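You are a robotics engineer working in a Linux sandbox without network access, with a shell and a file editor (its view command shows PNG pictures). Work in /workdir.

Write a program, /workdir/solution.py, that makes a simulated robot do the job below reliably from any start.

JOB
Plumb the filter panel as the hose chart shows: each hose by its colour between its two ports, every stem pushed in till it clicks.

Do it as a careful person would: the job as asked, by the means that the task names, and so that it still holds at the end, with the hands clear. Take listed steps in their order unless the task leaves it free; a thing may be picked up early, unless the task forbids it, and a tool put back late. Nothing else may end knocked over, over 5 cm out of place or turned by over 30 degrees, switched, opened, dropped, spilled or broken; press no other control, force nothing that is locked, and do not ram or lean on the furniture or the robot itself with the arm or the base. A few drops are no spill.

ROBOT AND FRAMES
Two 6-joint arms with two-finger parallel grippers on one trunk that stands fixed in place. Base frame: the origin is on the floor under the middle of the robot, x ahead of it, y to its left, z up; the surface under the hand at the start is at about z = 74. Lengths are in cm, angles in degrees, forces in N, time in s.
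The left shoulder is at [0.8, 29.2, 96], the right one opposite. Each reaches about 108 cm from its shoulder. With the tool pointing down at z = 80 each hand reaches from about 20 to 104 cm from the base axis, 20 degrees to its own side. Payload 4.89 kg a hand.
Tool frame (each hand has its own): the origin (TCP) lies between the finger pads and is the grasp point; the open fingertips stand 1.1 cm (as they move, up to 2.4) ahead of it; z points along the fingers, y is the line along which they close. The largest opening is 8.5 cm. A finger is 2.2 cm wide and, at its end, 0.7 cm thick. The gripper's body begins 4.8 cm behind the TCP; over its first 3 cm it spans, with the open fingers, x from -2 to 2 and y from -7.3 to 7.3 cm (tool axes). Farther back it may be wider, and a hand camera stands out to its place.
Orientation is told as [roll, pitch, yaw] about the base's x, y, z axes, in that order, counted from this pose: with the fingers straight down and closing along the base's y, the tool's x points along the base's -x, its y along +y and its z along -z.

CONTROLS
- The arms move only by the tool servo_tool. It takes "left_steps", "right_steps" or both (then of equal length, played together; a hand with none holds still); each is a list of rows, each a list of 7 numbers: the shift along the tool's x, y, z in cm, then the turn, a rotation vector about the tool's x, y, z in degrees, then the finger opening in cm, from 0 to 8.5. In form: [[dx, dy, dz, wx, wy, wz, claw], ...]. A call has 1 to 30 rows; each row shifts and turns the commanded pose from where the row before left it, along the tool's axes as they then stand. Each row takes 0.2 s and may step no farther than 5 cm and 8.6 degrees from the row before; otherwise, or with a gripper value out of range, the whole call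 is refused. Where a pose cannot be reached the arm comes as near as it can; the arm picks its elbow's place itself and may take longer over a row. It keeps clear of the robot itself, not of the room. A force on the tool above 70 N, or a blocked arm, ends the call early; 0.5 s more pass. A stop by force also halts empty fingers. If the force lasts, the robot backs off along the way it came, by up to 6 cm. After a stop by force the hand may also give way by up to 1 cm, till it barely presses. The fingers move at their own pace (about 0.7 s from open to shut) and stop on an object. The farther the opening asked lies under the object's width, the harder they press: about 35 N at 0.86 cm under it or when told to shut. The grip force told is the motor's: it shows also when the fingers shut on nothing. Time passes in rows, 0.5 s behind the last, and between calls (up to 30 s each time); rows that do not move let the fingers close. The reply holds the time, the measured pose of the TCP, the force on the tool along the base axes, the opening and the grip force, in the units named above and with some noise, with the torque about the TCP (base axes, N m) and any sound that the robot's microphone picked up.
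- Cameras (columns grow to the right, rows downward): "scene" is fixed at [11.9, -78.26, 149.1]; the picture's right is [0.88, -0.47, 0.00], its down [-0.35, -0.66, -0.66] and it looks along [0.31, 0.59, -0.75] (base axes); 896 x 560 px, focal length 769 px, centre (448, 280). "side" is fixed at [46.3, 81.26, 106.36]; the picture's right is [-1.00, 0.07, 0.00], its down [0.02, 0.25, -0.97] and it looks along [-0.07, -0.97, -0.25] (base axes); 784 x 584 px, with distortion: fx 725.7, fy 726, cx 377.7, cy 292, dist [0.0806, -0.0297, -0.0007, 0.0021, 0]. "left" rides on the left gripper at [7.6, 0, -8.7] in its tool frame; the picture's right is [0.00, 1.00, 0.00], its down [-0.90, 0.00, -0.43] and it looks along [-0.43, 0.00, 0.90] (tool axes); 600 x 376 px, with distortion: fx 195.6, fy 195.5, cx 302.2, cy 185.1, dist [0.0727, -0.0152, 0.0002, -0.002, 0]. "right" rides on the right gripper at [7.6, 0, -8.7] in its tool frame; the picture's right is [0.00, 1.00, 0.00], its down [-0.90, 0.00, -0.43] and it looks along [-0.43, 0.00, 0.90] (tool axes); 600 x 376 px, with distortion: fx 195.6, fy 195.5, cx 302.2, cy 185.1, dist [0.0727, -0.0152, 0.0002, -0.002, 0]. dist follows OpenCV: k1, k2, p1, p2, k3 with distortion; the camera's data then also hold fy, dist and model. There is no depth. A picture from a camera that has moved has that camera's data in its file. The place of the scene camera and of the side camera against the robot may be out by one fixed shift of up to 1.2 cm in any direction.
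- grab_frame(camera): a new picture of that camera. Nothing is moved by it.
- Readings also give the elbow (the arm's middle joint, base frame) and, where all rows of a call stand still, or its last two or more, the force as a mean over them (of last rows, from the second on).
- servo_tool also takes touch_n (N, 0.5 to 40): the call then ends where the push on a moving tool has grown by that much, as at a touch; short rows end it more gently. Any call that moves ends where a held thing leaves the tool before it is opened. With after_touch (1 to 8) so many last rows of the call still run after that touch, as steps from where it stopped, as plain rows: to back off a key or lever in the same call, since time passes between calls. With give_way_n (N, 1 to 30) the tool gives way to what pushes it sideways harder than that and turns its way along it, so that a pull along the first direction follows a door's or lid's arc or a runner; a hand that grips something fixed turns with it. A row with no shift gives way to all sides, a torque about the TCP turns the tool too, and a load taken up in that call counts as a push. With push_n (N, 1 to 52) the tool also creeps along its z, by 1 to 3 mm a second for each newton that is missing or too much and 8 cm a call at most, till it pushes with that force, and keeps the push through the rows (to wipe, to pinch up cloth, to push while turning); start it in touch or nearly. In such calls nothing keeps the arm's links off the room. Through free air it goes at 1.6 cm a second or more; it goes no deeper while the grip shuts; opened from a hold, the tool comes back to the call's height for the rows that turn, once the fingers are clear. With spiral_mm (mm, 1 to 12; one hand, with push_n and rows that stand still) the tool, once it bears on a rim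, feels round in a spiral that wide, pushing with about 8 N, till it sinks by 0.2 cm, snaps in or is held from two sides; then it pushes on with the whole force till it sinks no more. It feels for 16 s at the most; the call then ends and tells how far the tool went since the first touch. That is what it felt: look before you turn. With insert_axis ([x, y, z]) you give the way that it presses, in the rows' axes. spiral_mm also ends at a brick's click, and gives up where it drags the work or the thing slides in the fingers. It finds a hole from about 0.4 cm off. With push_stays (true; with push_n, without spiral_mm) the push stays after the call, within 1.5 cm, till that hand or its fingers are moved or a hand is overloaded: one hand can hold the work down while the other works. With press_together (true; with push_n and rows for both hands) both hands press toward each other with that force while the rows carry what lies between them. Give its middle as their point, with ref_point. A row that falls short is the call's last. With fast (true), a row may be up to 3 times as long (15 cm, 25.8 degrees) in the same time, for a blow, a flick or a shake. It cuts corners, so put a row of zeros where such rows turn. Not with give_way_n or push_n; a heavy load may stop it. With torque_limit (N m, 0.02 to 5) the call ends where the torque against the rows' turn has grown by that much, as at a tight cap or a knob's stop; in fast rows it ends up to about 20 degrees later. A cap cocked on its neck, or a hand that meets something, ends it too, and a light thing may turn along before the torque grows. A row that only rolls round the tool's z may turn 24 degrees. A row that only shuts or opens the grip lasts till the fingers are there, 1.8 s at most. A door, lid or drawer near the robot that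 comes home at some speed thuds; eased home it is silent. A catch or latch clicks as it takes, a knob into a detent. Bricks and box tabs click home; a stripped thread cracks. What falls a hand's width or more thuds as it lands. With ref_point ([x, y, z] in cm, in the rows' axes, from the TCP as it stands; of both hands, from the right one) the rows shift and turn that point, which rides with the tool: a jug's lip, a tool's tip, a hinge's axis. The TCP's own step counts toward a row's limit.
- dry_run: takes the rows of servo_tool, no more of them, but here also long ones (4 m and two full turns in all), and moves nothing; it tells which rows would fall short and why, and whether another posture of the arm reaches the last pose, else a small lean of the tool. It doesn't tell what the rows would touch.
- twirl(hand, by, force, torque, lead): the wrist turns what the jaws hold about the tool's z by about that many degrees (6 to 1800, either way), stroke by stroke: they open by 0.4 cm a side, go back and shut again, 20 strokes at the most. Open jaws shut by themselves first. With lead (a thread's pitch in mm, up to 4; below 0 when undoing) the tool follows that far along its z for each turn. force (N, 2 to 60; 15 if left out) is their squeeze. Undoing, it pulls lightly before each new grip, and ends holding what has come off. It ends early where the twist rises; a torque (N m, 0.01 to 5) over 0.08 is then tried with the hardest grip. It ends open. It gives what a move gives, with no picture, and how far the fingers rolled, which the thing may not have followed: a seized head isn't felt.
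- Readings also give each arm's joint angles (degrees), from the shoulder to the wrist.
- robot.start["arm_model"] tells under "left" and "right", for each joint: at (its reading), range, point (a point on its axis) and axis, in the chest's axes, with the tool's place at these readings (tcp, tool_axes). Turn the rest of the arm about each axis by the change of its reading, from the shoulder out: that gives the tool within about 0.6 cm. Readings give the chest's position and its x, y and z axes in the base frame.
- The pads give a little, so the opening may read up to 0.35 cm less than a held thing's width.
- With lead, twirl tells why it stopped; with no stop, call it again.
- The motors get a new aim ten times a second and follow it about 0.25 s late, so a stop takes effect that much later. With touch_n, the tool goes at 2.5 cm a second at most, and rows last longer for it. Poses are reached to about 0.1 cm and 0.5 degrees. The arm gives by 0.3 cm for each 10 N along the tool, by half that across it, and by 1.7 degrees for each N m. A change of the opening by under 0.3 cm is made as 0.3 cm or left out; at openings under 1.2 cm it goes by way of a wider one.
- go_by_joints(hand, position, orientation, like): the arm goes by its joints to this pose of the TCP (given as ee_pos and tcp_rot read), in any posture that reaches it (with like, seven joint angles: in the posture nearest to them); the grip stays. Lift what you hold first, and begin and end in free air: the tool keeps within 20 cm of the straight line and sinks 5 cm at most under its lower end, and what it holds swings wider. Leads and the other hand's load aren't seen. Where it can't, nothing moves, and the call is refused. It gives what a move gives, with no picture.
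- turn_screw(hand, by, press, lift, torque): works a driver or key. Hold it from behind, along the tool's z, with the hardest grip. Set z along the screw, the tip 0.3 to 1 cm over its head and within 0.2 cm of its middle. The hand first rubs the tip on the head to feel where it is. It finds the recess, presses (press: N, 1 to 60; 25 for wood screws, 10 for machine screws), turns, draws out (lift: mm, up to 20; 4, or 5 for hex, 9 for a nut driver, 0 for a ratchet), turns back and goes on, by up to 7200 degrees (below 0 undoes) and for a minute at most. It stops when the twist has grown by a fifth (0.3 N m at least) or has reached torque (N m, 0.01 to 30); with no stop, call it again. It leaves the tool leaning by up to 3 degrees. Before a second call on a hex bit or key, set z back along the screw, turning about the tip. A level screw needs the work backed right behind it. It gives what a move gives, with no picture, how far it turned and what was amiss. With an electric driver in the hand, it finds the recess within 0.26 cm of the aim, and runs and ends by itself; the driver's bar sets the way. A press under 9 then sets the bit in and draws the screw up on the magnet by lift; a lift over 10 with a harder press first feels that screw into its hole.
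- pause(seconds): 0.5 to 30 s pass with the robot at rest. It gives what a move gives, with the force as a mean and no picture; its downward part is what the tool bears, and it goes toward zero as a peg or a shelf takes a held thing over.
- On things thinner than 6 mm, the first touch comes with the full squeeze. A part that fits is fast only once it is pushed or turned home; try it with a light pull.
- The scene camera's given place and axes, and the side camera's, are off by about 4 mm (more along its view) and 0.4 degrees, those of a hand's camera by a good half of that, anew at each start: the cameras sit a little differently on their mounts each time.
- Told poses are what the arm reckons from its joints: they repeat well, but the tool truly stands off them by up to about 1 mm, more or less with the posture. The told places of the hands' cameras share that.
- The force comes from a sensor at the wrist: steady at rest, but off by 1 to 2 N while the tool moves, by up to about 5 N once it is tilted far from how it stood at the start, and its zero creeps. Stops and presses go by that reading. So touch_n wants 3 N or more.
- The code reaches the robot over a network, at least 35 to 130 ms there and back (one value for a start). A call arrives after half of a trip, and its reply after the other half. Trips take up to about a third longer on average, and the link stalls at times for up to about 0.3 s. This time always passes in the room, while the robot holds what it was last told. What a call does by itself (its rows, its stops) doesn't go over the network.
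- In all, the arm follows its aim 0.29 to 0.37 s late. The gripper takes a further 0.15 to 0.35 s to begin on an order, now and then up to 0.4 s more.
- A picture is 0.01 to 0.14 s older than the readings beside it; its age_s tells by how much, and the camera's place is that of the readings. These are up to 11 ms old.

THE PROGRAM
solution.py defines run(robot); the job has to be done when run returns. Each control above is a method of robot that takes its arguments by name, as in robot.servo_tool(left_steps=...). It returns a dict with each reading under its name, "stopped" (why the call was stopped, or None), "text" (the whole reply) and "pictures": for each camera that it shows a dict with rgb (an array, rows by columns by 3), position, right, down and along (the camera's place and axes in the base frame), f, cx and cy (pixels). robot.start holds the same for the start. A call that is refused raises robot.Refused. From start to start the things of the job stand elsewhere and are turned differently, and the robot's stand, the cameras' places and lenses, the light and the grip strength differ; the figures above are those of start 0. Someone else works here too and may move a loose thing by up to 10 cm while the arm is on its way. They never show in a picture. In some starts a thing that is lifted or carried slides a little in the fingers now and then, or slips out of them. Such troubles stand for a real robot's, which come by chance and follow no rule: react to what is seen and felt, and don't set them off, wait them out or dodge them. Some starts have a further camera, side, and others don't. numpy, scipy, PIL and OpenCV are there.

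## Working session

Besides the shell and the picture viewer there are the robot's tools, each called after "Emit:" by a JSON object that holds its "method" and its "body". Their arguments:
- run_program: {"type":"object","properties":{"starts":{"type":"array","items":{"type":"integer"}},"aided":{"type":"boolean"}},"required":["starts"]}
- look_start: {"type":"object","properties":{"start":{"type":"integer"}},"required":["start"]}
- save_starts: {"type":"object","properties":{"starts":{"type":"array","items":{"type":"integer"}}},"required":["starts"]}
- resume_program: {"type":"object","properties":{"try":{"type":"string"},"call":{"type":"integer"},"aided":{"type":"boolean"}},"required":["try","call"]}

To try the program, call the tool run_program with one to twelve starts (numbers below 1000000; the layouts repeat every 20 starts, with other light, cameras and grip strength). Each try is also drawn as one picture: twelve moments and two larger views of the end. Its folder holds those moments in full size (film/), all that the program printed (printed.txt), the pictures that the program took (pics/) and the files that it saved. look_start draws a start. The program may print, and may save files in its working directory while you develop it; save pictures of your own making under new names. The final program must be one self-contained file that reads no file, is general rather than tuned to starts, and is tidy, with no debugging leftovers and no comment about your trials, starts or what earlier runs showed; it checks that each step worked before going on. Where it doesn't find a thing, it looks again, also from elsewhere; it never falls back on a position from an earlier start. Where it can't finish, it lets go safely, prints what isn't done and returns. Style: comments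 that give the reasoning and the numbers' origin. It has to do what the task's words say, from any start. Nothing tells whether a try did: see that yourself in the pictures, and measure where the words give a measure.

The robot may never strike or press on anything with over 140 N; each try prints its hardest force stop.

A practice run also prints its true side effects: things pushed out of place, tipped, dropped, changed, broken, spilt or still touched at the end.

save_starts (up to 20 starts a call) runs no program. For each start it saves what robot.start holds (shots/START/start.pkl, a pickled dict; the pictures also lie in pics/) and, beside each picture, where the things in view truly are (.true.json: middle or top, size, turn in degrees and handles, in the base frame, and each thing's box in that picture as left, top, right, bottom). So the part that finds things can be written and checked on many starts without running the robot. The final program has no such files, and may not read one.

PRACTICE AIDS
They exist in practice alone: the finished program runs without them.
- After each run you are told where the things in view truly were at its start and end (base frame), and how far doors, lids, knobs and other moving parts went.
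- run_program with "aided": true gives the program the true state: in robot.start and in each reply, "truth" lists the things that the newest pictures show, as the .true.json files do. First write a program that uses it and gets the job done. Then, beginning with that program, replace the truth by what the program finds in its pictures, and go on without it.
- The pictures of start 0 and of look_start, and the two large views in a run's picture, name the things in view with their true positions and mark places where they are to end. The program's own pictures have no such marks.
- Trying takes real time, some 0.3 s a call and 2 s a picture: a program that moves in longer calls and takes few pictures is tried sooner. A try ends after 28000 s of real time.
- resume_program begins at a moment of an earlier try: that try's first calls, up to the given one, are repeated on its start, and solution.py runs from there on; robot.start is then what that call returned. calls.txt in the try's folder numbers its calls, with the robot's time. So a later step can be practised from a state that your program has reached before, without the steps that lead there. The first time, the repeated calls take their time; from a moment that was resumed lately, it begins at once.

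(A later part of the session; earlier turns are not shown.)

```bash
cd /workdir && cat src/d_panel.py src/e_chart.py src/f_room.py
```

```text
# --------------------------------------------------------------------------------------------------------- the panel
class Panel:
    """The panel's place (x, y, z of its frame's origin, and yaw)."""

    def __init__(self, place):
        self.place = np.array(place, float)
        self.origin, self.yaw, self.axes = self.place[:3], self.place[3], about_z(self.place[3])
        self.table = self.origin[2] - PORT_HEIGHT

    def to_base(self, points):
        return np.asarray(points, float) @ self.axes.T + self.origin

    def to_panel(self, points):
        return (np.asarray(points, float) - self.origin) @ self.axes

    def port(self, name):
        return self.to_base([*PORTS[name], 0])


def bore_contrast(grey, step):
    """How much darker (log ratio) each spot of a top view is than the darkest part of a ring round it.

    An empty port is a dark bore of 0.33 cm radius in a flat top of 0.7 cm radius."""
    level = cv2.GaussianBlur(np.log(grey + 12), (0, 0), 0.12 / step)
    ring = [cv2.warpAffine(level, np.float32([[1, 0, x], [0, 1, y]]), level.shape[::-1], borderMode=cv2.BORDER_REPLICATE)
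            for x, y, _ in heading(np.arange(0., 360, 45)) * 0.68 / step]
    return np.min(ring, 0) - level


def search_panel(view, height):
    """The place where the panel fits a picture from above best, and how well (about 1 in plain view).

    Its landmarks stay in sight when hoses are on it: the edge of the white plate, and the black and the blue cartridge."""
    half_depth, half_width, thickness = PLATE
    edge = np.array([(x, side * half_width, 0, side) for x in np.linspace(-9, 9, 8) for side in (-1, 1)]
                    + [(side * half_depth, y, side, 0) for y in (-20, -16, -9, 0, 9, 16, 20) for side in (-1, 1)])
    tops = {y: [(x, y, z + radius) for x in (-4, -1.2, 1.2, 4)] for y, z, radius in CARTRIDGES}

    def fit(places, gap):
        def tint(colour, spots):
            x, y, z = np.transpose(spots)[..., None]
            yaws = places[:, 3:]
            return view.sample(view.tint(colour), places[:, None, :3] + x * heading(yaws) + y * heading(yaws + 90) + z * UP)

        inside, outside = (tint('white', np.c_[edge[:, :2] + k * edge[:, 2:], np.full(len(edge), thickness - PORT_HEIGHT)]) for k in (-gap, gap))
        marks = [np.minimum(inside - outside, 1).mean(1), np.minimum(tint('black', tops[6]) - tint('black', tops[12]), 1).mean(1),
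                 np.minimum(tint('blue', tops[-6]) - tint('blue', tops[6]), 1).mean(1)]
        return 0.7 * marks[0] + 0.3 * np.min(marks, 0)

    def refined(guess):
        return guess + climb(lambda offsets, number: fit(guess + offsets, max(1 - number / 10, 0.25)), [0.7, 0.7, 0, 2], 12)

    middles = level_grid([58, 0, height], (36, 30), 1.2).reshape(-1, 3)
    guesses = [np.c_[middles, np.full(len(middles), yaw)] for yaw in np.arange(-40., 41, 4)]
    guesses = np.array([places[fit(places, 1.2).argmax()] for places in guesses])
    places = np.array([refined(guess) for guess in guesses[np.argsort(-fit(guesses, 1.2))[:6]]])
    scores = fit(places, 0.5)
    return Panel(places[scores.argmax()]), scores.max()


def looks_into(view, mouth):
    """Whether a port is in the picture, and seen steeply enough (37 degrees) for its bore to show."""
    return view.shows(mouth) and unit(view.centre - mouth)[2] > 0.6


def find_bore(view, expected, reach):
    """The pixel of a port's bore within reach of the expected point, or None."""
    if not looks_into(view, expected):
        return None
    step = 0.05
    grid = level_grid(expected, (reach + 1, reach + 1), step)
    grey = view.sample(view.rgb.mean(2, dtype=np.float32), grid)
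    contrast = bore_contrast(grey, step) * (np.linalg.norm(grid - expected, axis=-1) < reach)
    darkest = np.unravel_index(contrast.argmax(), contrast.shape)
    if contrast[darkest] < 0.15:
        return None
    middle = grid[darkest]
    for _ in range(3):
        radius = np.linalg.norm(grid - middle, axis=-1)
        rim = np.percentile(grey[(radius > 0.5) & (radius < 0.7)], 20)
        weight = np.clip(0.7 * rim + 0.3 * grey[darkest] - grey, 0, None) * (radius < 0.55)
        if not weight.any():
            return None
        middle = np.tensordot(weight, grid, 2) / weight.sum()
    return view.pixel(middle)


def fit_panel(pictures, panel, mount, names, free_mount=False):
    """Fit the panel's place, and if asked the camera's mount, to the bores of the named ports in one hand's pictures.

    Returns panel, mount, the number of sightings that agree and their rms error in pixels."""
    grid = np.array([(*PORTS[name], 0) for name in names]).reshape(-1, 3)
    # Spreads: the told mounting errors; the panel may slide and turn, but it stands on the table.
    spread = np.r_[np.repeat([0.25, np.radians(0.25)], 3) * (1 if free_mount else 1e-3), 1, 1, 0.03 if free_mount else 1e-3, 1]
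    x = expected = np.r_[mount, panel.place]
    for reach in (1.0, 0.6, 0.4):
        ports = Panel(x[6:]).to_base(grid)
        seen = [[(i, pixel) for i, port in enumerate(ports) if (pixel := find_bore(View(p, x[:6]), port, reach)) is not None]
                for p in pictures]
        seen = [(p, [i for i, _ in s], np.array([pixel for _, pixel in s])) for p, s in zip(pictures, seen) if s]
        if not seen:
            return panel, mount, 0, np.inf

        def errors(x):
            ports = Panel(x[6:]).to_base(grid)
            return np.concatenate([View(p, x[:6]).pixel(ports[indices]) - pixels for p, indices, pixels in seen])

        x = least_squares(lambda x: np.r_[errors(x).ravel() / 0.4, (x - expected) / spread], x, loss='soft_l1', x_scale=spread).x
    error = np.linalg.norm(errors(x), axis=1)
    good = error < 1.5
    return Panel(x[6:]), x[:6], int(good.sum()), float(np.sqrt(np.sum(error[good] ** 2) / max(good.sum(), 1)))



# --------------------------------------------------------------------------------------------------------- the chart
# The chart is an A3 sheet on an easel. On it, u runs from the middle to the left and v from the lower edge upward.
# It shows the panel from above; each port is a circle of 1.7 cm radius. All measured in a rectified picture.
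CHART_SIZE, CHART_LEAN, CHART_FOOT = (42., 29.7), 30., 1.5      # width and height; lean; lower edge above the table
CHART_PORTS = {name: np.array([0.95 * y, 14.7 + 1.14 * x]) for name, (x, y) in PORTS.items()}


def chart_points(places, spots):
    """Where spots (u, v) of the sheet lie for each place of the chart (x, y, z of its lower edge's middle, and yaw)."""
    places, spots, lean = np.asarray(places)[..., None, :], np.asarray(spots, float), np.radians(CHART_LEAN)
    upward = heading(places[..., 3]) * np.sin(lean) + UP * np.cos(lean)
    return places[..., :3] + spots[..., :1] * heading(places[..., 3] + 90) + spots[..., 1:] * upward


def search_chart(views, panel):
    """The chart's place behind the panel, and how well it fits. The landmarks are the black and the blue cartridge of
    its drawing, 3.7 cm wide, each with white circles at its ends."""
    rows = (6.7, 11, 12.5, 17, 18.5, 22.7)
    inside = [(u, v) for u in (-1.45, 1.45) for v in rows]
    outside = [(u, v) for u in (-2.3, 2.3) for v in rows] + [(u, v) for u in (-1, 1) for v in (5.5, 23.9)]
    circles = [(u, v + up) for v in (8.3, 21.1) for u, up in ((-1.25, 0.5), (1.25, -0.5), (0, -1.25), (0, 1.25))]
    spots = np.array(inside + outside + circles)
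    weights = np.concatenate([np.full(len(part), weight / len(part)) for part, weight in ((inside, 1), (outside, -0.5), (circles, -0.5))])

    def fit(places):
        marks = [np.mean([np.minimum(view.sample(view.tint(colour), chart_points(places, spots + [CHART_PORTS[port][0], 0])) @ weights, 1)
                          for view in views], 0) for colour, port in (('black', 'CARBON IN'), ('blue', 'MEMBRANE IN'))]
        return (np.min(marks, 0) + np.mean(marks, 0)) / 2

    feet = panel.to_base(level_grid([27, 0, CHART_FOOT - PORT_HEIGHT], (16, 22), 0.7)).reshape(-1, 3)
    guesses = [np.c_[feet, np.full(len(feet), panel.yaw + yaw)] for yaw in np.arange(-35, 36, 7.)]
    best = np.vstack(guesses)[np.concatenate([fit(places) for places in guesses]).argmax()]
    place = best + climb(lambda offsets, _: fit(best + offsets), [0.5, 0.5, 0.2, 4], 12)
    return place, fit(place)


def drawn_line(first, second):
    """Spots along the line between two ports, outside their circles. The chart leads a line that would run through
    a third port of the same row round it, 2.9 cm to the outside."""
    a, b = CHART_PORTS[first], CHART_PORTS[second]
    if a[1] == b[1] and abs(a[0] - b[0]) > 8:
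        return np.linspace(a + 2.4 * unit(b - a), b + 2.4 * unit(a - b), 20) + [0, 2.9 * np.sign(a[1] - CHART_PORTS['PURE'][1])]
    return np.linspace(a + 2.2 * unit(b - a), b + 2.2 * unit(a - b), 20)


def read_chart(views, place):
    """The chart's lines as (colour, port, port). A line is a stripe that stands out in its colour from the paper
    0.8 cm to both sides for most of its length; the clearest ones are taken first, and no port has two."""
    found = []
    for first, second in combinations(PORTS, 2):
        line = drawn_line(first, second)
        across = unit(line[-1] - line[0])[::-1] * [1, -1]
        points = chart_points(place, line + (np.arange(-0.3, 0.31, 0.15)[:, None] + [0, -0.8, 0.8])[..., None, None] * across)
        for colour in COLOURS:
            tints = np.array([view.sample(view.tint(colour), points) for view in views])
            clear = np.percentile(tints[:, :, 0] - tints[:, :, 1:].max(2), 40, axis=-1).max()
            found.append((clear * (0.3 if colour == 'black' else 1), colour, first, second))        # colours are dark too
    lines = []
    for clear, colour, first, second in sorted(found, reverse=True):
        if clear > 0.15 and not any(port in line for line in lines for port in (first, second)):
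            lines.append((colour, first, second))
    return lines


# ------------------------------------------------------------------------------------------- room for the hand to move
NO_LOAD = np.empty((0, 4))


def gripper_spheres(opening):
    """The gripper as spheres (x, y, z, radius) in the tool frame, after the robot's description and its pictures."""
    half, tip = opening / 2, 2.4 - 1.3 * (opening / 8.5) ** 2
    side = [(x, half + 0.35, tip - back, 0.35) for x in (-0.75, 0.75) for back in (0.35, 1.4, 2.6)]
    side += [(0, half + 1.2, tip - 4.2, 1.2), (0, 0.6 * half + 3, -4, 1.4), (0, 0.2 * half + 4.9, -7, 1.6),
             (0, 0.5 * half + 1, -4.5, 2), (-4.3, 1, -9.7, 1.3), (-4.3, 1, -11.5, 1.3)]
    middle = [(0, 0, -7.5, 3), (0, 0, -12.5, 3.9), (0, 0, -16, 4), (0, 0, -20, 4.2), (8.1, 0, -10, 1.8), (5.5, 0, -11.5, 1.5)]
    return np.array(side + [(x, -y, z, r) for x, y, z, r in side] + middle)


def arch(a, b):
    """Points along a hose that rises from the ports a and b. It keeps its tight bend, so its legs lean together
    up to a height of 14 cm."""
    rise = np.linspace(0, 1, 16)[:, None]
    inward = 0.9 * np.clip(1.4 * rise - 0.4, 0, 1) ** 1.3
    return np.vstack([port + ((a + b) / 2 - port) * inward + 14 * UP * rise for port in (a, b)])


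@dataclass
class Room:
    """What the hands must keep clear of."""
    arms: list
    panel: Panel = None
    chart: np.ndarray = None                        # middle of its lower edge and yaw
    standing: dict = field(default_factory=dict)    # link -> points along its hose, in the panel frame

    def including(self, link, line):
        """The room as it would be with the link's hose along this line."""
        return replace(self, standing={**self.standing, link: self.panel.to_panel(line)})

    def distance(self, points):
        """From each point to the nearest obstacle. What is not yet located is assumed to fill all its likely room."""
        table = self.panel.table if self.panel else NOMINAL_TABLE
        distance = np.min([points[..., 2] - table, box_distance(points, (-50, -60, 0), (16, 60, 81)),        # own stand
                           box_distance(points, (-50, -25, 0), (9, 25, 104))], 0)                            # and trunk
        if self.panel is None:
            return np.minimum(distance, points[..., 2] - table - 22)
        local = self.panel.to_panel(points)
        if self.chart is None:
            distance = np.minimum(distance, box_distance(local, (19, -36, -9), (50, 36, 19)))
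        else:
            across, upward = chart_points(self.chart, np.eye(2)) - self.chart[:3]
            on_sheet = (points - self.chart[:3]) @ np.c_[across, upward, np.cross(across, upward)]
            half, height = CHART_SIZE[0] / 2, CHART_SIZE[1]
            distance = np.minimum(distance, box_distance(on_sheet, (-half, -3, -0.5), (half, height, 14)))   # with its easel
        distance = np.minimum(distance, box_distance(points - self.panel.origin, *STOCK_CORNER))
        plate = np.array([PLATE[0], PLATE[1], PLATE[2] - PORT_HEIGHT])
        distance = np.minimum(distance, box_distance(local, plate * [-1, -1, 2], plate))
        near = np.all(np.abs(local) < [22, 34, 26], -1)
        local, nearest = local[near], distance[near]
        for y, height, radius in CARTRIDGES:
            nearest = np.minimum(nearest, segment_distance(local, np.array([-5.8, y, height]), np.array([5.8, y, height])) - radius)
        beside_post = np.c_[cKDTree(PORT_GRID[:, :2]).query(local[:, :2])[0], local[:, 2]]
        nearest = np.minimum(nearest, box_distance(beside_post, (-POST_RADIUS, -PORT_HEIGHT), (POST_RADIUS, 0)))
        if self.standing:
            nearest = np.minimum(nearest, cKDTree(np.vstack(list(self.standing.values()))).query(local)[0] - 0.6)
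        distance[near] = nearest
        return distance

    def gaps(self, arm, joints, load, opening):
        """For each row of joint angles, the room round each sphere of gripper, load, wrist and forearm.

        The room that the joints have left counts too, 4 degrees as 1 cm. A hose that is not held upright sags."""
        tcp, axes, links, _ = arm.forward(joints)
        spheres = np.vstack([gripper_spheres(arm.opening if opening is None else opening), load])
        links = np.concatenate([links[:, 3:], (links[:, 2:3] + 3 * links[:, 3:4]) / 4, (links[:, 2:3] + links[:, 3:4]) / 2], 1)
        centres = np.concatenate([links, tcp[:, None] + spheres[:, :3] @ axes.transpose(0, 2, 1)], 1)
        other = self.arms[arm is self.arms[0]]
        distance = np.min([self.distance(centres)] + [segment_distance(centres, *link) - 11 for link in other.resting_links], 0)
        gaps = distance - np.r_[np.full(links.shape[1], 6.5), spheres[:, 3]]
        if len(load):
            gaps[:, -len(load):] -= 2 * np.linalg.norm((axes @ unit(load[0, :3] - load[1, :3]))[:, :2], axis=1, keepdims=True)
        downward = 80 - angle_between(axes[:, :, 2], -UP)
        return np.c_[gaps, np.c_[np.minimum(joints - arm.limits[:, 0], arm.limits[:, 1] - joints), downward] / 4]

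    def pose_gaps(self, arm, poses, load, opening):
        joints, found = arm.inverse(poses)
        return np.where(found[:, None], self.gaps(arm, joints, load, opening), -99.)

    def clearance(self, arm, poses, load=NO_LOAD, opening=None):
        return self.pose_gaps(arm, poses, load, opening).min(1)

    def crowding(self, arm, poses, load=NO_LOAD, opening=None):
        """A cost for each pose that grows as parts come within 2 cm of something; infinite for an overlap."""
        gaps = self.pose_gaps(arm, poses, load, opening)
        return np.where(gaps.min(1) > -0.3, np.sum(np.maximum(2 - gaps, 0) ** 2, 1), np.inf)

    def route(self, arm, goal, load=NO_LOAD):
        """A path of poses through free air to the goal, or None.

        The joints go straight from stop to stop. The stops lie above or behind both ends, and scattered between them.
        Legs are checked only when they are part of the shortest route so far. Each part has to keep 1 cm of room, or
        what it has at the ends; less than 3 cm costs extra."""
        ends = np.array([arm.pose, goal])
        stops = [shifted(pose, rise * UP - back * tool_axes(pose[3:])[:, 2]) for pose in ends
                 for rise, back in ((3, 0), (8, 0), (15, 0), (22, 0), (0, 5), (4, 8), (10, 12))]
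        stops, found = arm.inverse(np.vstack([ends, stops]))
        if not found[:2].all():
            return None
        needed = np.minimum(self.gaps(arm, stops[:2], load, None).min(0) - 0.3, 1)
        random = np.random.default_rng(0)
        stops = stops[found]
        pairs, share = stops[random.integers(len(stops), size=(2, 150))], random.random((150, 1))
        scattered = pairs[0] * share + pairs[1] * (1 - share) + random.normal(size=(150, 6)) * [10, 10, 14, 20, 20, 15]
        stops = np.vstack([stops, scattered[self.gaps(arm, scattered, load, None).min(1) > 3][:30]])
        costs = 2 + np.linalg.norm((stops[:, None] - stops) * [0.5, 0.5, 0.4, 0.2, 0.2, 0.15], axis=-1)
        legs = {}
        for _ in range(150):
            previous = dijkstra(costs, indices=0, return_predecessors=True)[1]
            chain = [1]
            while chain[0] > 0:
                chain.insert(0, previous[chain[0]])
            if chain[0] < 0:
                break
            fresh = [leg for leg in zip(chain, chain[1:]) if leg not in legs]
            if not fresh:
                return paced(arm, *(np.concatenate(part) for part in zip(*(legs[leg] for leg in zip(chain, chain[1:])))))
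            for i, j in fresh:
                joints = np.linspace(stops[i], stops[j], 3 + int(costs[i, j] / 0.7))[1:]
                gaps = self.gaps(arm, joints, load, None)
                legs[i, j] = joints, gaps[:, :-7].min(1)
                costs[i, j] += 0.4 * np.sum(np.maximum(3 - legs[i, j][1], 0) ** 2) if np.all(gaps >= needed) else np.inf
        return None


def paced(arm, joints, room):
    """The poses of the rows along a line of joint angles. The arm cuts corners at speed, so it is slow in tight places."""
    tcp, axes, _, _ = arm.forward(joints)
    turns = np.degrees(Rotation.from_matrix(axes[:-1].transpose(0, 2, 1) @ axes[1:]).magnitude())
    rows = np.maximum(np.linalg.norm(np.diff(tcp, axis=0), axis=1) / 4.4, turns / 7.5) / np.clip(0.35 + room[1:] / 8, 0.45, 1)
    rows = np.r_[0, np.cumsum(rows)]
    tcp, axes, _, _ = arm.forward(np.column_stack([np.interp(np.linspace(0, rows[-1], int(rows[-1]) + 2), rows, angles) for angles in joints.T]))
    return np.c_[tcp, tool_angles(axes)]
```

```bash
cd /workdir && cat src/g_plugs.py src/h_hoses.py
```

```text
# ---------------------------------------------------------------------------------------------------- finding plugs
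class Plug:
    """A plug's middle and its axis, which points toward the stem's tip."""

    def __init__(self, colour, middle, axis, score=0.):
        self.colour, self.middle, self.axis, self.score = colour, np.array(middle, float), unit(axis), score
        self.tip, self.root = self.middle + self.axis * PLUG_LENGTH / 2, self.middle - self.axis * PLUG_LENGTH / 2
        self.body = self.root + self.axis * BODY_LENGTH / 2


# A plug's outline as points: place along the axis from its middle, place across it, the outward direction along and
# across, the radius of the round end that an oblique view adds there, and the part that the point belongs to.
SIDES, ENDS, TUBE, STEM, COLLAR = range(5)
SHOULDER = PLUG_LENGTH / 2 - STEM_LENGTH
BLUR = 0.05                             # a strong colour spreads this far over its edge in a picture
OUTLINE = np.array(
    [(s, side * BODY_RADIUS, 0, side, 0, SIDES) for s in (-1.75, -1.3, -0.8, -0.3, 0.15) for side in (-1, 1)]
    + [(s, side * 0.45, out, 0, 0.45, ENDS) for s, out in ((SHOULDER, 1), (-PLUG_LENGTH / 2, -1)) for side in (-1, 1)]
    + [(s, side * TUBE_RADIUS, 0, side, 0, TUBE) for s in (-2.7, -3.2) for side in (-1, 1)]
    + [(s, side * STEM_RADIUS, 0, side, 0, STEM) for s in (1.2, 1.7) for side in (-1, 1)]
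    + [(PLUG_LENGTH / 2, 0, 1, 0, 0.25, STEM), (SHOULDER, 0, -1, 0, -0.2, COLLAR)])


def outline_contrast(views, colour, middles, axes, gap, all_show=False):
    """For each guess of a plug's pose, the mean step in tint across each part of its outline, over the views that
    show it. The tint is sampled this gap inside and outside the edge."""
    along, across, out_along, out_across, rim, part = OUTLINE.T
    along, across = along + BLUR * out_along, across + BLUR * out_across
    weights = (part[:, None] == np.arange(5)) / np.bincount(part.astype(int))
    total, count = np.zeros((len(middles), 5)), np.zeros((len(middles), 1))
    for view in views:
        seen = view.shows(middles + 2 * axes) & view.shows(middles - 2 * axes) | all_show
        middle, axis = middles[seen, None], axes[seen, None]
        ray = unit(middle - view.centre)
        sideways = unit(np.cross(axis, ray))
        onward, slant = np.cross(ray, sideways), np.abs(np.sum(axis * ray, -1, keepdims=True))
        edge = middle + along[:, None] * axis + across[:, None] * sideways + (rim * out_along)[:, None] * slant * onward
        outward = gap * (out_along[:, None] * onward + out_across[:, None] * sideways)
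        if seen.any():
            pairs = np.stack([edge - outward, edge + outward])
            inside, outside = np.concatenate([view.sample(view.tint(colour), pairs[:, :, part < STEM]),
                                              view.sample(view.tint('white'), pairs[:, :, part >= STEM])], 2)
            total[seen] += (inside - outside) @ weights
            count[seen] += 1
    return total / np.maximum(count, 1)


def plug_likeness(contrast):
    """About 1 for a plug in plain view. It is low unless the body's sides and ends, collar and tube are all there."""
    needed = np.min(contrast[:, [SIDES, ENDS, COLLAR, TUBE]] * [1, 1.3, 1.2, 2.5], 1)
    return 0.5 * needed + contrast @ [0.1, 0.15, 0.05, 0.15, 0.05]


def fit_plug(views, guess, shift, turn, penalty=None):
    """Move a plug to where its outline fits the views best, going from coarse edges to fine ones.

    shift and turn are the spreads of the search along and about the base's axes; penalty weighs unlikely poses."""
    gaps = np.r_[np.full(3, 0.32), np.linspace(0.3, 0.13, 9)]
    views = [view for view in views if view.shows(guess.tip) and view.shows(guess.root)]     # the same ones for all poses

    def moved(offsets):
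        return guess.middle + offsets[..., :3], Rotation.from_rotvec(offsets[..., 3:], degrees=True).apply(guess.axis)

    def fit(offsets, number):
        contrast = outline_contrast(views, guess.colour, *moved(offsets), gaps[number], True)
        return contrast @ [1, 0.4, 0.3, 0.15, 0] - (penalty(*moved(offsets)) if penalty else 0)

    middle, axis = moved(climb(fit, np.r_[np.ones(3) * shift, np.ones(3) * turn], len(gaps)))
    score = plug_likeness(outline_contrast(views, guess.colour, middle[None], axis[None], 0.32, True))[0]
    return Plug(guess.colour, middle, axis, score)


def plug_rise(views, colour, mouth):
    """How far a plug in a port stands above its seat, or None if the port has none.

    The body's sides and the tube together show 0.5 or more where there is a plug, and 0.2 at most where there is none."""
    views = [view for view in views if view.shows(mouth) and view.shows(mouth + 4 * UP)]
    plug = fit_plug(views, Plug(colour, mouth + (SHOULDER + 0.3) * UP, -UP), np.array([0.1, 0.1, 0.3]), 1)
    sides = outline_contrast(views, colour, plug.middle[None], plug.axis[None], 0.22, True)[0, SIDES]
    tube = tube_likeness(views, colour, plug.root + np.linspace(0.8, 2.4, 5)[:, None] * UP, -plug.axis).mean()
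    rise = plug.middle - SHOULDER * UP - mouth
    return rise[2] if sides + tube > 0.38 and np.linalg.norm(rise[:2]) < 0.6 and -0.7 < rise[2] < STEM_LENGTH else None


def mean_seen(views, points, measure):
    """The mean of measure(view) over the views that show each point; 0 where none does."""
    seen = np.array([view.shows(points) for view in views])
    return np.sum(seen * np.array([measure(view) for view in views]), 0) / np.maximum(seen.sum(0), 1)


def search_plugs(views, colour, places, axes, penalty, most):
    """The plugs of a colour whose bodies are at some of the places with about one of the axes, best first.

    A patch of the colour as thick as a body, with something much whiter a stem's distance away, is worth a full test."""
    def thickness(view):
        width = 2 * BODY_RADIUS * view.focal[0] / np.median(np.linalg.norm(places - view.centre, axis=1))
        core = cv2.erode(cv2.GaussianBlur(view.tint(colour), (0, 0), width / 8), np.ones((max(int(width / 3), 1),) * 2))
        return np.minimum(view.sample(cv2.morphologyEx(core, cv2.MORPH_TOPHAT, np.ones((int(3.5 * width) | 1,) * 2)), places), 0.8)

    def stem_contrast(view):
        body, stem, tube = view.sample(view.tint('white'), bodies + np.array([0, 2.1, -2.1])[:, None, None] * axes)
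        return np.minimum(stem - np.maximum(body, tube), 0.8)

    thick = mean_seen(views, places, thickness)
    spots = np.argsort(-thick)[:min(np.sum(thick > 0.3), 12000)]
    if len(spots) == 0:
        return []
    bodies, thick, axes = np.repeat(places[spots], len(axes), 0), np.repeat(thick[spots], len(axes)), np.tile(axes, (len(spots), 1))
    promising = np.argsort(-mean_seen(views, bodies, stem_contrast) - thick)
    promising = promising[first_in_cell(bodies[promising] / 1.2, 50)][:15000]      # large dark patches must not crowd plugs out
    bodies, axes = bodies[promising], axes[promising]
    middles = bodies + axes * STEM_LENGTH / 2
    score = plug_likeness(outline_contrast(views, colour, middles, axes, 0.32))
    plugs = []
    for _ in range(most):
        best = score.argmax()
        if score[best] < 0.3:
            break
        plug = fit_plug(views, Plug(colour, middles[best], axes[best]), 0.25, 7, penalty)
        score[np.linalg.norm(bodies - bodies[best], axis=1) < 1] = 0
        score[segment_distance(bodies, plug.root, plug.middle) < 1] = 0
        if plug.score > 0.3 and all(np.linalg.norm(plug.body - other.body) > 1.1 for other in plugs):
            plugs.append(plug)
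    return sorted(plugs, key=lambda plug: -plug.score)


# ---------------------------------------------------------------------------------------------------- finding hoses
HALF_STEPS = 24
TRACE_STEP = TUBE_LENGTH / 2 / HALF_STEPS
BEND = 8 + HALF_STEPS                   # the number of the point in the middle of a hose's line


class Hose:
    """A loose hose: its plugs and the middle line of its tube from the first plug's root on. With one plug only, it is
    the half that could be followed from there."""

    def __init__(self, plugs, tube, score):
        self.plugs, self.tube, self.score, self.colour = plugs, tube, score, plugs[0].colour
        ends = [np.linspace(plug.tip, plug.root, 8) for plug in plugs]
        self.line = np.vstack([ends[0], tube] + [end[::-1] for end in ends[1:]])
        radii = [STEM_RADIUS] * 3 + [BODY_RADIUS] * 5
        self.radii = np.array(radii + [TUBE_RADIUS] * len(tube) + radii[::-1] * (len(plugs) - 1))
        self.turning = np.sum(wrapped(np.diff(azimuth(np.diff(tube, axis=0)))))     # to the left, from the first plug
        self.mouth = np.mean([plug.tip for plug in plugs], 0)                       # the U's open end
        self.forward = unit((self.mouth - self.line[BEND]) * [1, 1, 0])

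    def inside(self, points):
        """How deep the points reach into the U, seen from above."""
        return max(cv2.pointPolygonTest(self.line[:, :2].astype(np.float32), (x, y), True) for x, y, _ in points.tolist())

    def burden(self, hoses):
        """For each point of the line, how likely it is that a hose lies across it. Heights are known to about 0.4 cm."""
        likely = np.zeros(len(self.line))
        for hose in hoses:
            offsets = hose.line - self.line[:, None]
            crossing = np.linalg.norm(offsets[..., :2], axis=-1) < self.radii[:, None] + hose.radii - 0.17
            if hose is self:
                crossing = np.triu(crossing, 15) | np.tril(crossing, -15)
            elif len(self.plugs) == len(hose.plugs) == 2 and max(self.inside(hose.line), hose.inside(self.line)) < 0.4:
                continue                # they only touch
            likely = np.maximum(likely, np.max(crossing * np.clip(0.6 + offsets[..., 2], 0, 1), 1))
        return likely


def tube_likeness(views, colour, points, directions):
    """Up to 1 where a tube runs through the points in these directions. One view alone cannot vouch for that."""
    total, count = np.zeros(len(points)), np.zeros(len(points))
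    for view in views:
        sideways = unit(np.cross(directions, points - view.centre))
        tint = view.sample(view.streaks(colour), points + np.array([0, -0.2, 0.2, -0.65, 0.65])[:, None, None] * sideways)
        seen = view.shows(points)
        total += seen * np.minimum([0.4, 0.3, 0.3, -0.2, -0.2] @ tint, 1)
        count += seen
    return (total + 0.2 * np.maximum(2 - count, 0)) / np.maximum(count, 2)


def trace_tube(views, plug, table, ceiling, steps):
    """Follow the tube from a plug's root (beam search in space; it bends smoothly, and it rests on the table if it can,
    and at any rate under the ceiling).

    Returns the likely paths, best first, with their last directions and their mean scores."""
    turns = np.radians([(a, b) for a in (-26, -16, -7, 0, 7, 16, 26) for b in (-9, 0, 9)])
    stiffness = turns ** 2 @ [0.8, 1.5]
    paths, directions, scores = plug.root[None, None], -plug.axis[None], np.zeros(1)
    for _ in range(steps):
        left = unit(np.cross(UP, directions + [1e-6, 0, 0]))
        directions = unit(directions[:, None] + turns[:, :1] * left[:, None]
                          + turns[:, 1:] * np.cross(directions, left)[:, None]).reshape(-1, 3)
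        points = np.repeat(paths[:, -1], len(turns), 0) + TRACE_STEP * directions
        height = points[:, 2] - table - TUBE_RADIUS
        scores = ((scores[:, None] - stiffness).ravel() + tube_likeness(views, plug.colour, points, directions)
                  - 0.05 * np.clip(height, 0, 3) - np.maximum(-height, 0) - 0.2 * np.maximum(points[:, 2] - ceiling, 0))
        kept = np.argsort(-scores)[:np.sum(scores > scores.max() - 5)]
        kept = kept[first_in_cell(np.c_[points / 0.35, directions / 0.25][kept], 1)]
        kept = kept[first_in_cell(np.c_[points[:, :2], 2 * directions[:, :2]][kept], 5)][:400]    # one branch must not crowd others out
        paths = np.concatenate([paths[kept // len(turns)], points[kept, None]], 1)
        directions, scores = directions[kept], scores[kept]
    return paths, directions, scores / steps


def hose_candidates(views, colour, places, table):
    """The hoses of one colour that may lie at some of the places: pairs of plugs whose traces meet head on, and the
    halves traced from clear plugs."""
    def unrest(middles, axes):          # most plugs lie flat on the table, and none lies under it
        height = middles[:, 2] - 0.8 * axes[:, 2] - table - BODY_RADIUS
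        return 0.1 * np.abs(height) + 0.5 * np.maximum(-height, 0) + 0.3 * np.abs(axes[:, 2])

    plugs = [plug for plug in search_plugs(views, colour, places, heading(np.arange(0., 360, 15)), unrest, 12) if plug.score > 0.5]
    halves = [(plug, *trace_tube(views, plug, table, places[:, 2].max() + 3, HALF_STEPS)) for plug in plugs]
    hoses = [Hose([plug], paths[0], scores[0]) for plug, paths, _, scores in halves if plug.score > 0.7 and scores[0] > 0.5]
    for (plug, paths, directions, scores), (other, others, backward, other_scores) in combinations(halves, 2):
        miss = np.linalg.norm(paths[:, None, -1] - others[:, -1], axis=-1) + angle_between(directions[:, None], -backward) / 60
        rating = np.where(miss < 2, (scores[:, None] + other_scores) / 2 - 0.1 * miss, 0)
        i, j = np.unravel_index(rating.argmax(), rating.shape)
        if rating[i, j] > 0.38:
            hoses.append(Hose([plug, other], np.vstack([paths[i, :-1], (paths[i, -1] + others[j, -1]) / 2, others[j, -2::-1]]), rating[i, j]))
    return hoses


def search_hoses(views, places, table):
    """The hoses at these places. Whole and clear ones come first; one that shares a stem with another, or mostly runs
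    along another, is that one or its shadow seen a second time."""
    hoses = []
    for hose in sorted([hose for colour in COLOURS for hose in hose_candidates(views, colour, places, table)],
                       key=lambda hose: -len(hose.plugs) - hose.score - 0.3 * min(plug.score for plug in hose.plugs)):
        if not any(np.linalg.norm(plug.tip - end.tip) < 1.1 for other in hoses for end in other.plugs for plug in hose.plugs):
            if not hoses or np.mean(cKDTree(np.vstack([other.line for other in hoses])).query(hose.line)[0] < 0.7) < 0.6:
                hoses.append(hose)
    return hoses


def search_hanging(views, guess, anchor, seated, room):
    """The free plug of a hose that is seated at the anchor, and how sure that is (about 1 in plain view).

    It is nearly always close to the guess, but it may have been pushed aside. A real plug has its tube rising from it.
    seated are the mouths of the ports that have a plug, which must not be mistaken for it."""
    def oddness(middles, axes):
        miss = np.sum(((middles - guess.middle) / [0.8, 0.8, 0.5]) ** 2, -1) + (angle_between(axes, guess.axis) / 8) ** 2
        return 0.25 * miss / (miss + 4) + (ports.query(middles[..., :2])[0] < 1.1)

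    def rating(plug):
        # Where the sight lines of two seated plugs cross, there seems to be a third one.
        own_views = sum(segment_distance(seated + BODY_LENGTH / 2 * UP, view.centre, 2 * plug.body - view.centre).min() > 0.9 for view in views)
        unreal = own_views < 2 or replace(room, standing={}).distance(np.array([plug.tip, plug.body])).min() < -0.3
        return (plug.score + trace_tube(views, plug, room.panel.table, np.inf, 12)[2][0]) / 2 - oddness(plug.middle, plug.axis) - 0.35 * unreal

    ports = cKDTree(seated[:, :2])
    places = np.vstack([level_grid(anchor + UP * z, (7, 7), 0.25).reshape(-1, 3) for z in np.arange(-3.5, 3.5, 0.3)])
    places = places[ports.query(places[:, :2])[0] > 1.3]
    axes = unit(np.vstack([-UP] + [heading(np.arange(0., 360, 45)) * lean - UP for lean in (0.2, 0.45)]))
    plugs = [fit_plug(views, guess, 0.3, 4, oddness), *search_plugs(views, guess.colour, places, axes, oddness, 6)]
    ratings = [rating(plug) for plug in plugs]
    print('   cands', [(round(float(r), 2), round(float(p.score), 2), (p.middle - guess.middle).round(1).tolist()) for r, p in zip(ratings, plugs)][:4])
    return plugs[int(np.argmax(ratings))], max(ratings)
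```

```bash
cd /workdir && cat src/i_plans.py
```

```text
# ----------------------------------------------------------------------------------------------------------- planning
OPEN = 3.0                              # leaves 0.8 cm on each side of a plug, and passes the other plug 4 cm away
PAD_WIDTH = 2.2
LAYING_ROOM = (-9, 23.5), (21, 53)      # the table beside the panel, in the panel frame with y outward
PAD_CORNER = np.array([-1.1, 0., 2.4])  # the corner of the closed finger pads that is farthest from the camera
# A hose with one plug upright, measured in pictures: (outward, upward) from that plug's shoulder to the other's tip.
HANGING = np.array([(0, 1.3), (0, 2.6), (0.1, 4), (0.2, 5.4), (0.4, 6.8), (0.6, 8.2), (0.9, 9.6), (1.2, 11), (1.6, 12.3),
                    (2.3, 13.5), (3.4, 14.2), (4.7, 14), (5.7, 13.1), (6.2, 11.8), (6.3, 10.4), (6, 9), (5.6, 7.6), (5.2, 6.2),
                    (4.7, 4.8), (4.2, 3.4), (3.7, 2), (3.3, 0.7), (3.1, -0.3), (2.9, -1.35), (2.7, -2.4), (2.5, -3.4)])
OWN_LEG = 10                            # so many of these points lie above the upright plug
# Where to feel for a bore: along and across the hand's heading, likeliest first. Its chamfer takes a tip from 0.13 cm
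# off. The aim is less sure along the heading, which is the camera's line of sight.
TAPS = sorted([(0.19 * (i + j % 2 / 2), 0.165 * j) for i in range(-3, 4) for j in range(-2, 3)],
              key=lambda tap: np.hypot(tap[0] / 1.8, tap[1]))[:23]


class Hold:
    """How a plug sits in the fingers: its tip, its axis and the side that the hand is on, in the tool frame.

    The fingers lie at a slant to the plug, so that the tube passes the gripper's body. The pads reach depth past the
    plug's axis; 0.55 cm just clears the table. They leave so much of its length free, which clears the port."""

    def __init__(self, slant=33., depth=0.55, free=2.):
        self.slant, self.depth, self.free = slant, depth, free
        sine, cosine = np.sin(np.radians(slant)), np.cos(np.radians(slant))
        self.axis, self.side = np.array([sine, 0., cosine]), np.array([cosine, 0., -sine])
        self.tip = PAD_CORNER + (free + PAD_WIDTH * sine) * self.axis + depth * self.side

    def corrected(self, tip, slant):
        """The hold with the plug's tip at this point of the tool frame, and the plug pivoted to this slant."""
        hold = Hold(slant)
        hold.tip = tip
        return hold

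    def pose(self, tip, axis, side):
        """The hand's pose with the plug's tip and axis as given and the hand toward that side of it."""
        across = unit(np.cross(axis, side))
        angles = tool_angles(np.c_[axis, np.cross(across, axis), across] @ [self.axis, self.side, np.cross(self.axis, self.side)])
        return pose_with(self.tip, tip, angles)

    def upright(self, tip, yaw):
        """The pose with the plug pointing down. The hand then leans toward the azimuth yaw + 180."""
        return self.pose(tip, -UP, -heading(yaw))

    def load(self, hang):
        """The hose as spheres, with its other plug toward the tool's +y (hang 1) or -y (hang -1)."""
        line = self.tip - (HANGING[:, 1:] + STEM_LENGTH) * self.axis + HANGING[:, :1] * [0, hang, 0]
        return np.c_[line, np.where(np.abs(HANGING[:, 1]) < 2, BODY_RADIUS, TUBE_RADIUS) + 0.3]


DEEP_HOLD = Hold(depth=1.1, free=2.2)   # for a hanging plug, where no table is in the pads' way
PUSHING_HOLD = Hold(depth=1.65, free=PLUG_LENGTH + 0.1)     # round the tube, with the pads' corners on the plug's back


def hanging_line(anchor, out):
    return anchor + HANGING[:, :1] * out + HANGING[:, 1:] * UP


def hanging_plug(colour, anchor, out):
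    root, _, middle, _, tip = hanging_line(anchor, out)[-5:]
    return Plug(colour, middle, tip - root)


class Link:
    """One line of the chart, and the ports of it that have their plug."""

    def __init__(self, colour, *ports):
        self.colour, self.ports, self.seated = colour, ports, []
        self.out = self.planned_out = heading(0.)       # the side to which the hose's free end hangs, and was meant to
        self.failures = self.shifts = 0
        self.random = np.random.default_rng(0)

    def __str__(self):
        return f'{self.colour} hose {self.ports[0]} - {self.ports[1]}'

    def other(self, port):
        return self.ports[self.ports[0] == port]

    def whim(self, count=None):
        """Random costs that grow with the failures, so that what has failed is not tried the same way again."""
        return 8 * self.failures * self.random.random(count)


class Grasp:
    """A way to take a loose hose: by a plug, or by a piece of its tube that is treated as one."""

    def __init__(self, hose, plug, hold):
        self.hose, self.plug, self.hold = hose, plug, hold
        self.radius = BODY_RADIUS if plug in hose.plugs else TUBE_RADIUS
        self.pose = hold.pose(plug.tip, plug.axis, UP)

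    def cost(self, room, arm, hoses):
        """Cost and finger opening; the cost is infinite if something is in the way."""
        points, radii = np.vstack([hose.line for hose in hoses]), np.concatenate([hose.radii for hose in hoses])
        own = np.concatenate([np.full(len(hose.line), hose is self.hose) for hose in hoses])
        others = ~own | (segment_distance(points, self.plug.tip, self.plug.root - 3 * self.plug.axis) > 0.8)
        for opening in 2 * self.radius + np.array([1.6, 0.8]):
            spheres = np.vstack([gripper_spheres(width) for width in np.linspace(2 * self.radius, opening, 3)])
            gaps = np.linalg.norm(point_of(self.pose, spheres[:, :3])[:, None] - points[others], axis=-1) - spheres[:, 3:] - radii[others]
            if (gap := gaps.min(initial=1)) > 0.15:
                crowding = room.crowding(arm, [shifted(self.pose, rise * UP) for rise in (0, 5, 9)], opening=opening).sum()
                far_side = arm.side * room.panel.to_panel(self.plug.middle)[1] < 0
                return crowding + 10 * (2.6 + 2 * self.radius - opening - gap) + 5 * far_side, opening
        return np.inf, OPEN

    def load(self):
        return np.c_[(self.hose.line - self.pose[:3]) @ tool_axes(self.pose[3:]), self.hose.radii + 0.3][::2]

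    def upending(self, room, arm):
        """The poses, as far as there is room, that stand the hose on its open end, so that what hangs on it slides off."""
        across, poses = np.cross(UP, self.hose.forward), []
        for angle in (20, 40, 60, 75):
            turn = Rotation.from_rotvec(across * angle, degrees=True).as_matrix()
            poses.append(np.r_[self.hose.mouth + turn @ (self.pose[:3] - self.hose.mouth) + (1 + angle / 30) * UP,
                               tool_angles(turn @ tool_axes(self.pose[3:]))])
        return poses[:np.cumprod(room.clearance(arm, poses, opening=2 * self.radius) > 0.5).sum()]


def grasps_to_shift(hose, table):
    """Ways to lift a hose aside, each with the number of its place along the hose's line. A tube is so thin that the
    fingertips have to touch the table to get round it."""
    for number, plug in zip((5, len(hose.line) - 6), hose.plugs):
        for slant in (33, 55, 75, 90):
            yield number, Grasp(hose, plug, Hold(slant))
    for number in range(12, len(hose.tube) + 4, 3):
        point, axis = hose.line[number], unit((hose.line[number + 1] - hose.line[number - 1]) * [1, 1, 0])
        point = np.r_[point[:2], max(point[2] - 0.25, table + TUBE_RADIUS)]
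        for way, slant in product((axis, -axis), (90, 65)):
            yield number, Grasp(hose, Plug(hose.colour, point + way, way), Hold(slant, TUBE_RADIUS + 0.05))


def plan_shift(room, arms, link, hoses):
    """The arm, grasp, opening and upending poses with which to lay a hose aside so that one for the link comes free.

    A hose that lies across the held leg would be caught on the hand; one across the other leg slides off."""
    wanted = [hose for hose in hoses if hose.colour == link.colour]
    near = cKDTree(np.vstack([hose.line for hose in wanted]))
    options = []
    for hose in [hose for hose in hoses if near.query(hose.line)[0].min() < 2]:
        burden = hose.burden(hoses)
        crossed = burden.max() > 0.1
        for number, grasp in grasps_to_shift(hose, room.panel.table):
            caught = burden[min(number, BEND - 3):max(number, BEND + 3) + 1].max()
            # On a tube the hold is less sure than on a plug, the more so at a slant or above the table.
            unsure = 0 if grasp.plug in hose.plugs else 5 + 0.2 * (90 - grasp.hold.slant) + 3 * (grasp.plug.middle[2] - room.panel.table)
            for arm in arms:
                cost, opening = grasp.cost(room, arm, hoses)
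                if cost < np.inf:
                    poses = grasp.upending(room, arm) if crossed else []
                    cost = (0.2 * cost + 20 * caught + 8 * burden.max() - 2 * len(poses) + 8 * crossed + 6 * (hose not in wanted)
                            + unsure + 3 * (len(hose.plugs) < 2) + link.whim())
                    options.append((cost, arm, grasp, opening, poses))
    if not options:
        raise Trouble('no hose can be got hold of')
    return min(options, key=lambda option: option[0])[1:]


def plan_spreading(room, arms, hose):
    """The arm and pose that put shut fingers on the table between a hose's legs, as near to the plugs as they fit in."""
    gaps = (hose.tube[::-1] - hose.tube)[:HALF_STEPS - 4]
    number = 1 + np.flatnonzero(np.r_[True, np.linalg.norm(gaps[1:-1, :2], axis=1) < 2.6])[-1]
    spot = np.r_[hose.tube[number, :2] + gaps[number, :2] / 2, room.panel.table]
    poses = [pose_with(PAD_CORNER * UP, spot, [0, 0, wrapped(azimuth(gaps[number]) + turn)]) for turn in (90, -90)]
    options = [(room.crowding(arm, [pose], opening=OPEN)[0], arm, pose) for arm in arms for pose in poses]
    cost, arm, pose = min(options, key=lambda option: option[0])
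    return (arm, pose) if cost < np.inf else None


def plan_laying(room, arm, grasp, hoses):
    """Hand poses that lay the held hose beside the panel, best first: clear of the others, and easy to take again."""
    hose, plug, panel = grasp.hose, grasp.plug, room.panel
    others = cKDTree(np.vstack([other.line[:, :2] for other in hoses if other is not hose] + [np.zeros(2)]))
    middle = (hose.mouth + hose.line[BEND]) / 2

    def laid(hold, plug, radius, turn, spot):
        axis, centre = unit(turn @ plug.axis * [1, 1, 0]), turn @ (plug.middle - middle) + spot
        return hold.pose(np.r_[centre[:2], panel.table + radius + 0.1] + axis * PLUG_LENGTH / 2, axis, UP)

    options = []
    for x, y, aside in product(np.arange(-5, 18, 2.), (33, 39, 45), (-70, -35, 0, 35, 70)):
        spot = panel.to_base([x, y * arm.side, 0])
        turn = about_z(panel.yaw - 90 * arm.side + aside - azimuth(hose.forward))
        line = (hose.line - middle) @ turn.T * [1, 1, 0] + np.r_[spot[:2], panel.table + 3]
        if box_distance(panel.to_panel(line)[:, :2] * [1, arm.side], *LAYING_ROOM).max() < 0 and room.distance(line).min() > 2.5:
            cost = 3 * max(5 - others.query(line[:, :2])[0].min(), 0) ** 2 + (aside / 35) ** 2
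            options.append((cost, laid(grasp.hold, plug, grasp.radius, turn, spot), laid(Hold(), hose.plugs[0], BODY_RADIUS, turn, spot)))
    if not options:
        return [grasp.pose]
    costs, poses, retakes = map(np.array, zip(*options))
    costs += 0.3 * room.crowding(arm, poses, opening=OPEN) + 0.3 * np.minimum(room.crowding(arm, retakes, opening=OPEN), 200)
    return [poses[i] for i in np.argsort(costs)[:4] if costs[i] < np.inf] + [grasp.pose]


def way_off(pose, hold):
    """The poses through which the open hand leaves a seated plug: up its tube, then away from it."""
    side = tool_axes(pose[3:]) @ hold.side
    return [shifted(pose, 2 * UP + 0.5 * side), shifted(pose, 4 * UP + 4.5 * side)]


def seat_costs(room, arm, hold, port, yaws):
    """For each yaw, how crowded the hand is as it seats a plug in the port and leaves it."""
    poses = [hold.upright(room.panel.port(port) - UP * STEM_LENGTH, yaw) for yaw in yaws]
    return room.crowding(arm, [[pose, way_off(pose, hold)[1]][k] for pose in poses for k in (0, 1)], opening=OPEN).reshape(-1, 2) @ [1, 0.3]


def before_grasp(grasp, distance):
    """The pose from which the fingers slide along their length round a plug."""
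    return shifted(grasp, -distance * tool_axes(grasp[3:])[:, 2])


def plan_second_end(room, arm, link, plug, port):
    """How to bring the plug that hangs from this port to the link's other one: cost, grasp and carrying poses.

    The plug is taken from outside and swung round the seated one, and the hand turns along to spare the hose a twist."""
    anchor, goal = room.panel.port(port), room.panel.port(link.other(port))
    hold, out, onward = DEEP_HOLD, plug.tip - anchor, goal - anchor
    room = room.including(link, hanging_line(anchor, 0 * UP)[:OWN_LEG])
    grasps = np.array([hold.pose(plug.tip, plug.axis, heading(azimuth(out) + aside)) for aside in np.arange(-75, 76, 15)])
    grasp_costs = room.crowding(arm, [before_grasp(grasp, distance) for grasp in grasps for distance in (0, 2, 6)], opening=OPEN)
    grasp_costs = grasp_costs.reshape(-1, 3) @ [1, 0.5, 0.5] + np.linspace(-2, 2, 11) ** 2 + link.whim(11)
    yaws = np.arange(-180., 180, 15)
    seating = seat_costs(room, arm, hold, link.other(port), yaws)
    options = []
    for i in np.argsort(grasp_costs)[:3]:
        for swing in (azimuth(onward) - azimuth(out)) % 360 + np.array([0, -360]):
            twists = wrapped(yaws - grasps[i, 5] - 0.65 * swing)
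            costs = grasp_costs[i] + seating + (twists / 30) ** 2 + (swing / 90) ** 2
            for j in [j for j in np.argsort(costs)[:2] if costs[j] < np.inf]:
                reach = np.linspace(np.linalg.norm(out[:2]) + 1, np.linalg.norm(onward), 9) + 2 * np.sin(np.linspace(0, np.pi, 9))
                tips = anchor + reach[:, None] * heading(azimuth(out) + np.linspace(0, swing, 9)) + np.linspace(2.5, 4, 9)[:, None] * UP
                turns = np.linspace(0, 0.65 * swing + twists[j], 9)
                options.append((costs[j], grasps[i], [hold.upright(tip, yaw) for tip, yaw in zip(tips, grasps[i, 5] + turns)]))
    if not options:
        return np.inf, None, None
    poses = np.vstack([[grasp, *carry] for _, grasp, carry in options])
    carrying = room.crowding(arm, poses, hold.load(0)[:4], 2 * BODY_RADIUS).reshape(-1, 10)[:, 1:].mean(1)
    carrying[np.abs(np.diff(arm.inverse(poses)[0][:, 5].reshape(-1, 10))).max(1) > 180] = np.inf        # through the wrist's stop
    return min([(cost + extra, grasp, carry) for (cost, grasp, carry), extra in zip(options, carrying)], key=lambda plan: plan[0])


def plan_rehanging(room, arm, link, tube, port):
    """Poses that take a hanging leg by its tube, lift its plug over the posts and let it down on the planned side."""
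    anchor, hold, options = room.panel.port(port), DEEP_HOLD, []
    room = room.including(link, hanging_line(anchor, 0 * UP)[:OWN_LEG])
    for number, side in product((6, 9, 12), heading(azimuth(tube[0] - anchor) + np.arange(-90, 91, 15))):
        axis = unit(tube[number - 2] - tube[number + 2])
        tip = tube[number] + 3 * axis
        grasp = hold.pose(tip, axis, side)
        drop = hold.pose(np.r_[anchor[:2], tip[2] + 1] + 6 * link.planned_out, -UP, side + link.planned_out)
        poses = [before_grasp(grasp, 6), grasp, shifted(grasp, 4.5 * UP), shifted(drop, 3.5 * UP), drop, before_grasp(drop, 6)]
        options.append((room.crowding(arm, poses, opening=OPEN).sum() + link.whim(), poses))
    return min(options, key=lambda option: option[0])


def plan_first_end(room, arms, link, hold):
    """The ways to seat a hose's first plug as (cost, arm, hang, port, yaw), cheapest first. The other plug must hang
    freely, and one of the arms must be able to take it from there to its port."""
    ways = []
    yaws = room.panel.yaw + np.arange(-150., 151, 15)
    for port in link.ports:
        anchor = room.panel.port(port)
        poses = [hold.upright(anchor + UP * rise, yaw) for yaw in yaws for rise in (-STEM_LENGTH, 3, 8)]
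        leaving = {arm: 0.3 * seat_costs(room, arm, hold, port, yaws) for arm in arms}
        for hang in (1, -1):
            costs = {arm: room.crowding(arm, poses, hold.load(hang), OPEN).reshape(-1, 3).sum(1) + leaving[arm] for arm in arms}
            for i in [i for i in np.argsort(np.min(list(costs.values()), 0))[:6] if any(costs[arm][i] < np.inf for arm in arms)]:
                hanging = hanging_plug(link.colour, anchor, heading(yaws[i] + 90 * hang))
                second = min(plan_second_end(room, arm, link, hanging, port)[0] for arm in arms)
                ways += [(costs[arm][i] + second, arm, hang, port, yaws[i]) for arm in arms]
    return sorted([way for way in ways if way[0] < np.inf], key=lambda way: way[0])


def plan_views(room, arm, link, port, target, count):
    """Poses that show a plug at or beside a port from well different sides, with nothing before it and little right
    behind it."""
    yaws = np.arange(-180., 180, 15)
    poses = np.array([camera_pose(target, distance, pitch, yaw) for yaw in yaws for pitch in (-28, -40, -52) for distance in (22, 28)])
    rays = unit(target - np.array([point_of(pose, CAMERA) for pose in poses]))
    without = room.including(link, hanging_line(room.panel.port(port), 0 * UP)[:OWN_LEG])
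    before, behind = (without.distance(target + rays[:, None] * steps[:, None]).min(1) for steps in (np.arange(-16., -1), np.arange(1., 4.5, 0.7)))
    costs = (room.crowding(arm, poses) + 10 * np.maximum(1.5 - before, 0) ** 2 + 2 * np.maximum(1 - behind, 0) ** 2
             + np.tile([0, 1], len(poses) // 2) + ((arm.inverse(poses)[0][:, 5] - arm.read('joint angles')[-1]) / 150) ** 2 + 9 * (room.clearance(arm, poses) < 1.5))
    for _ in range(count):
        best = costs.argmin()
        if costs[best] < np.inf:
            yield poses[best]
        costs += (np.maximum(75 - angle_between(rays, rays[best]), 0) / 20) ** 2
```

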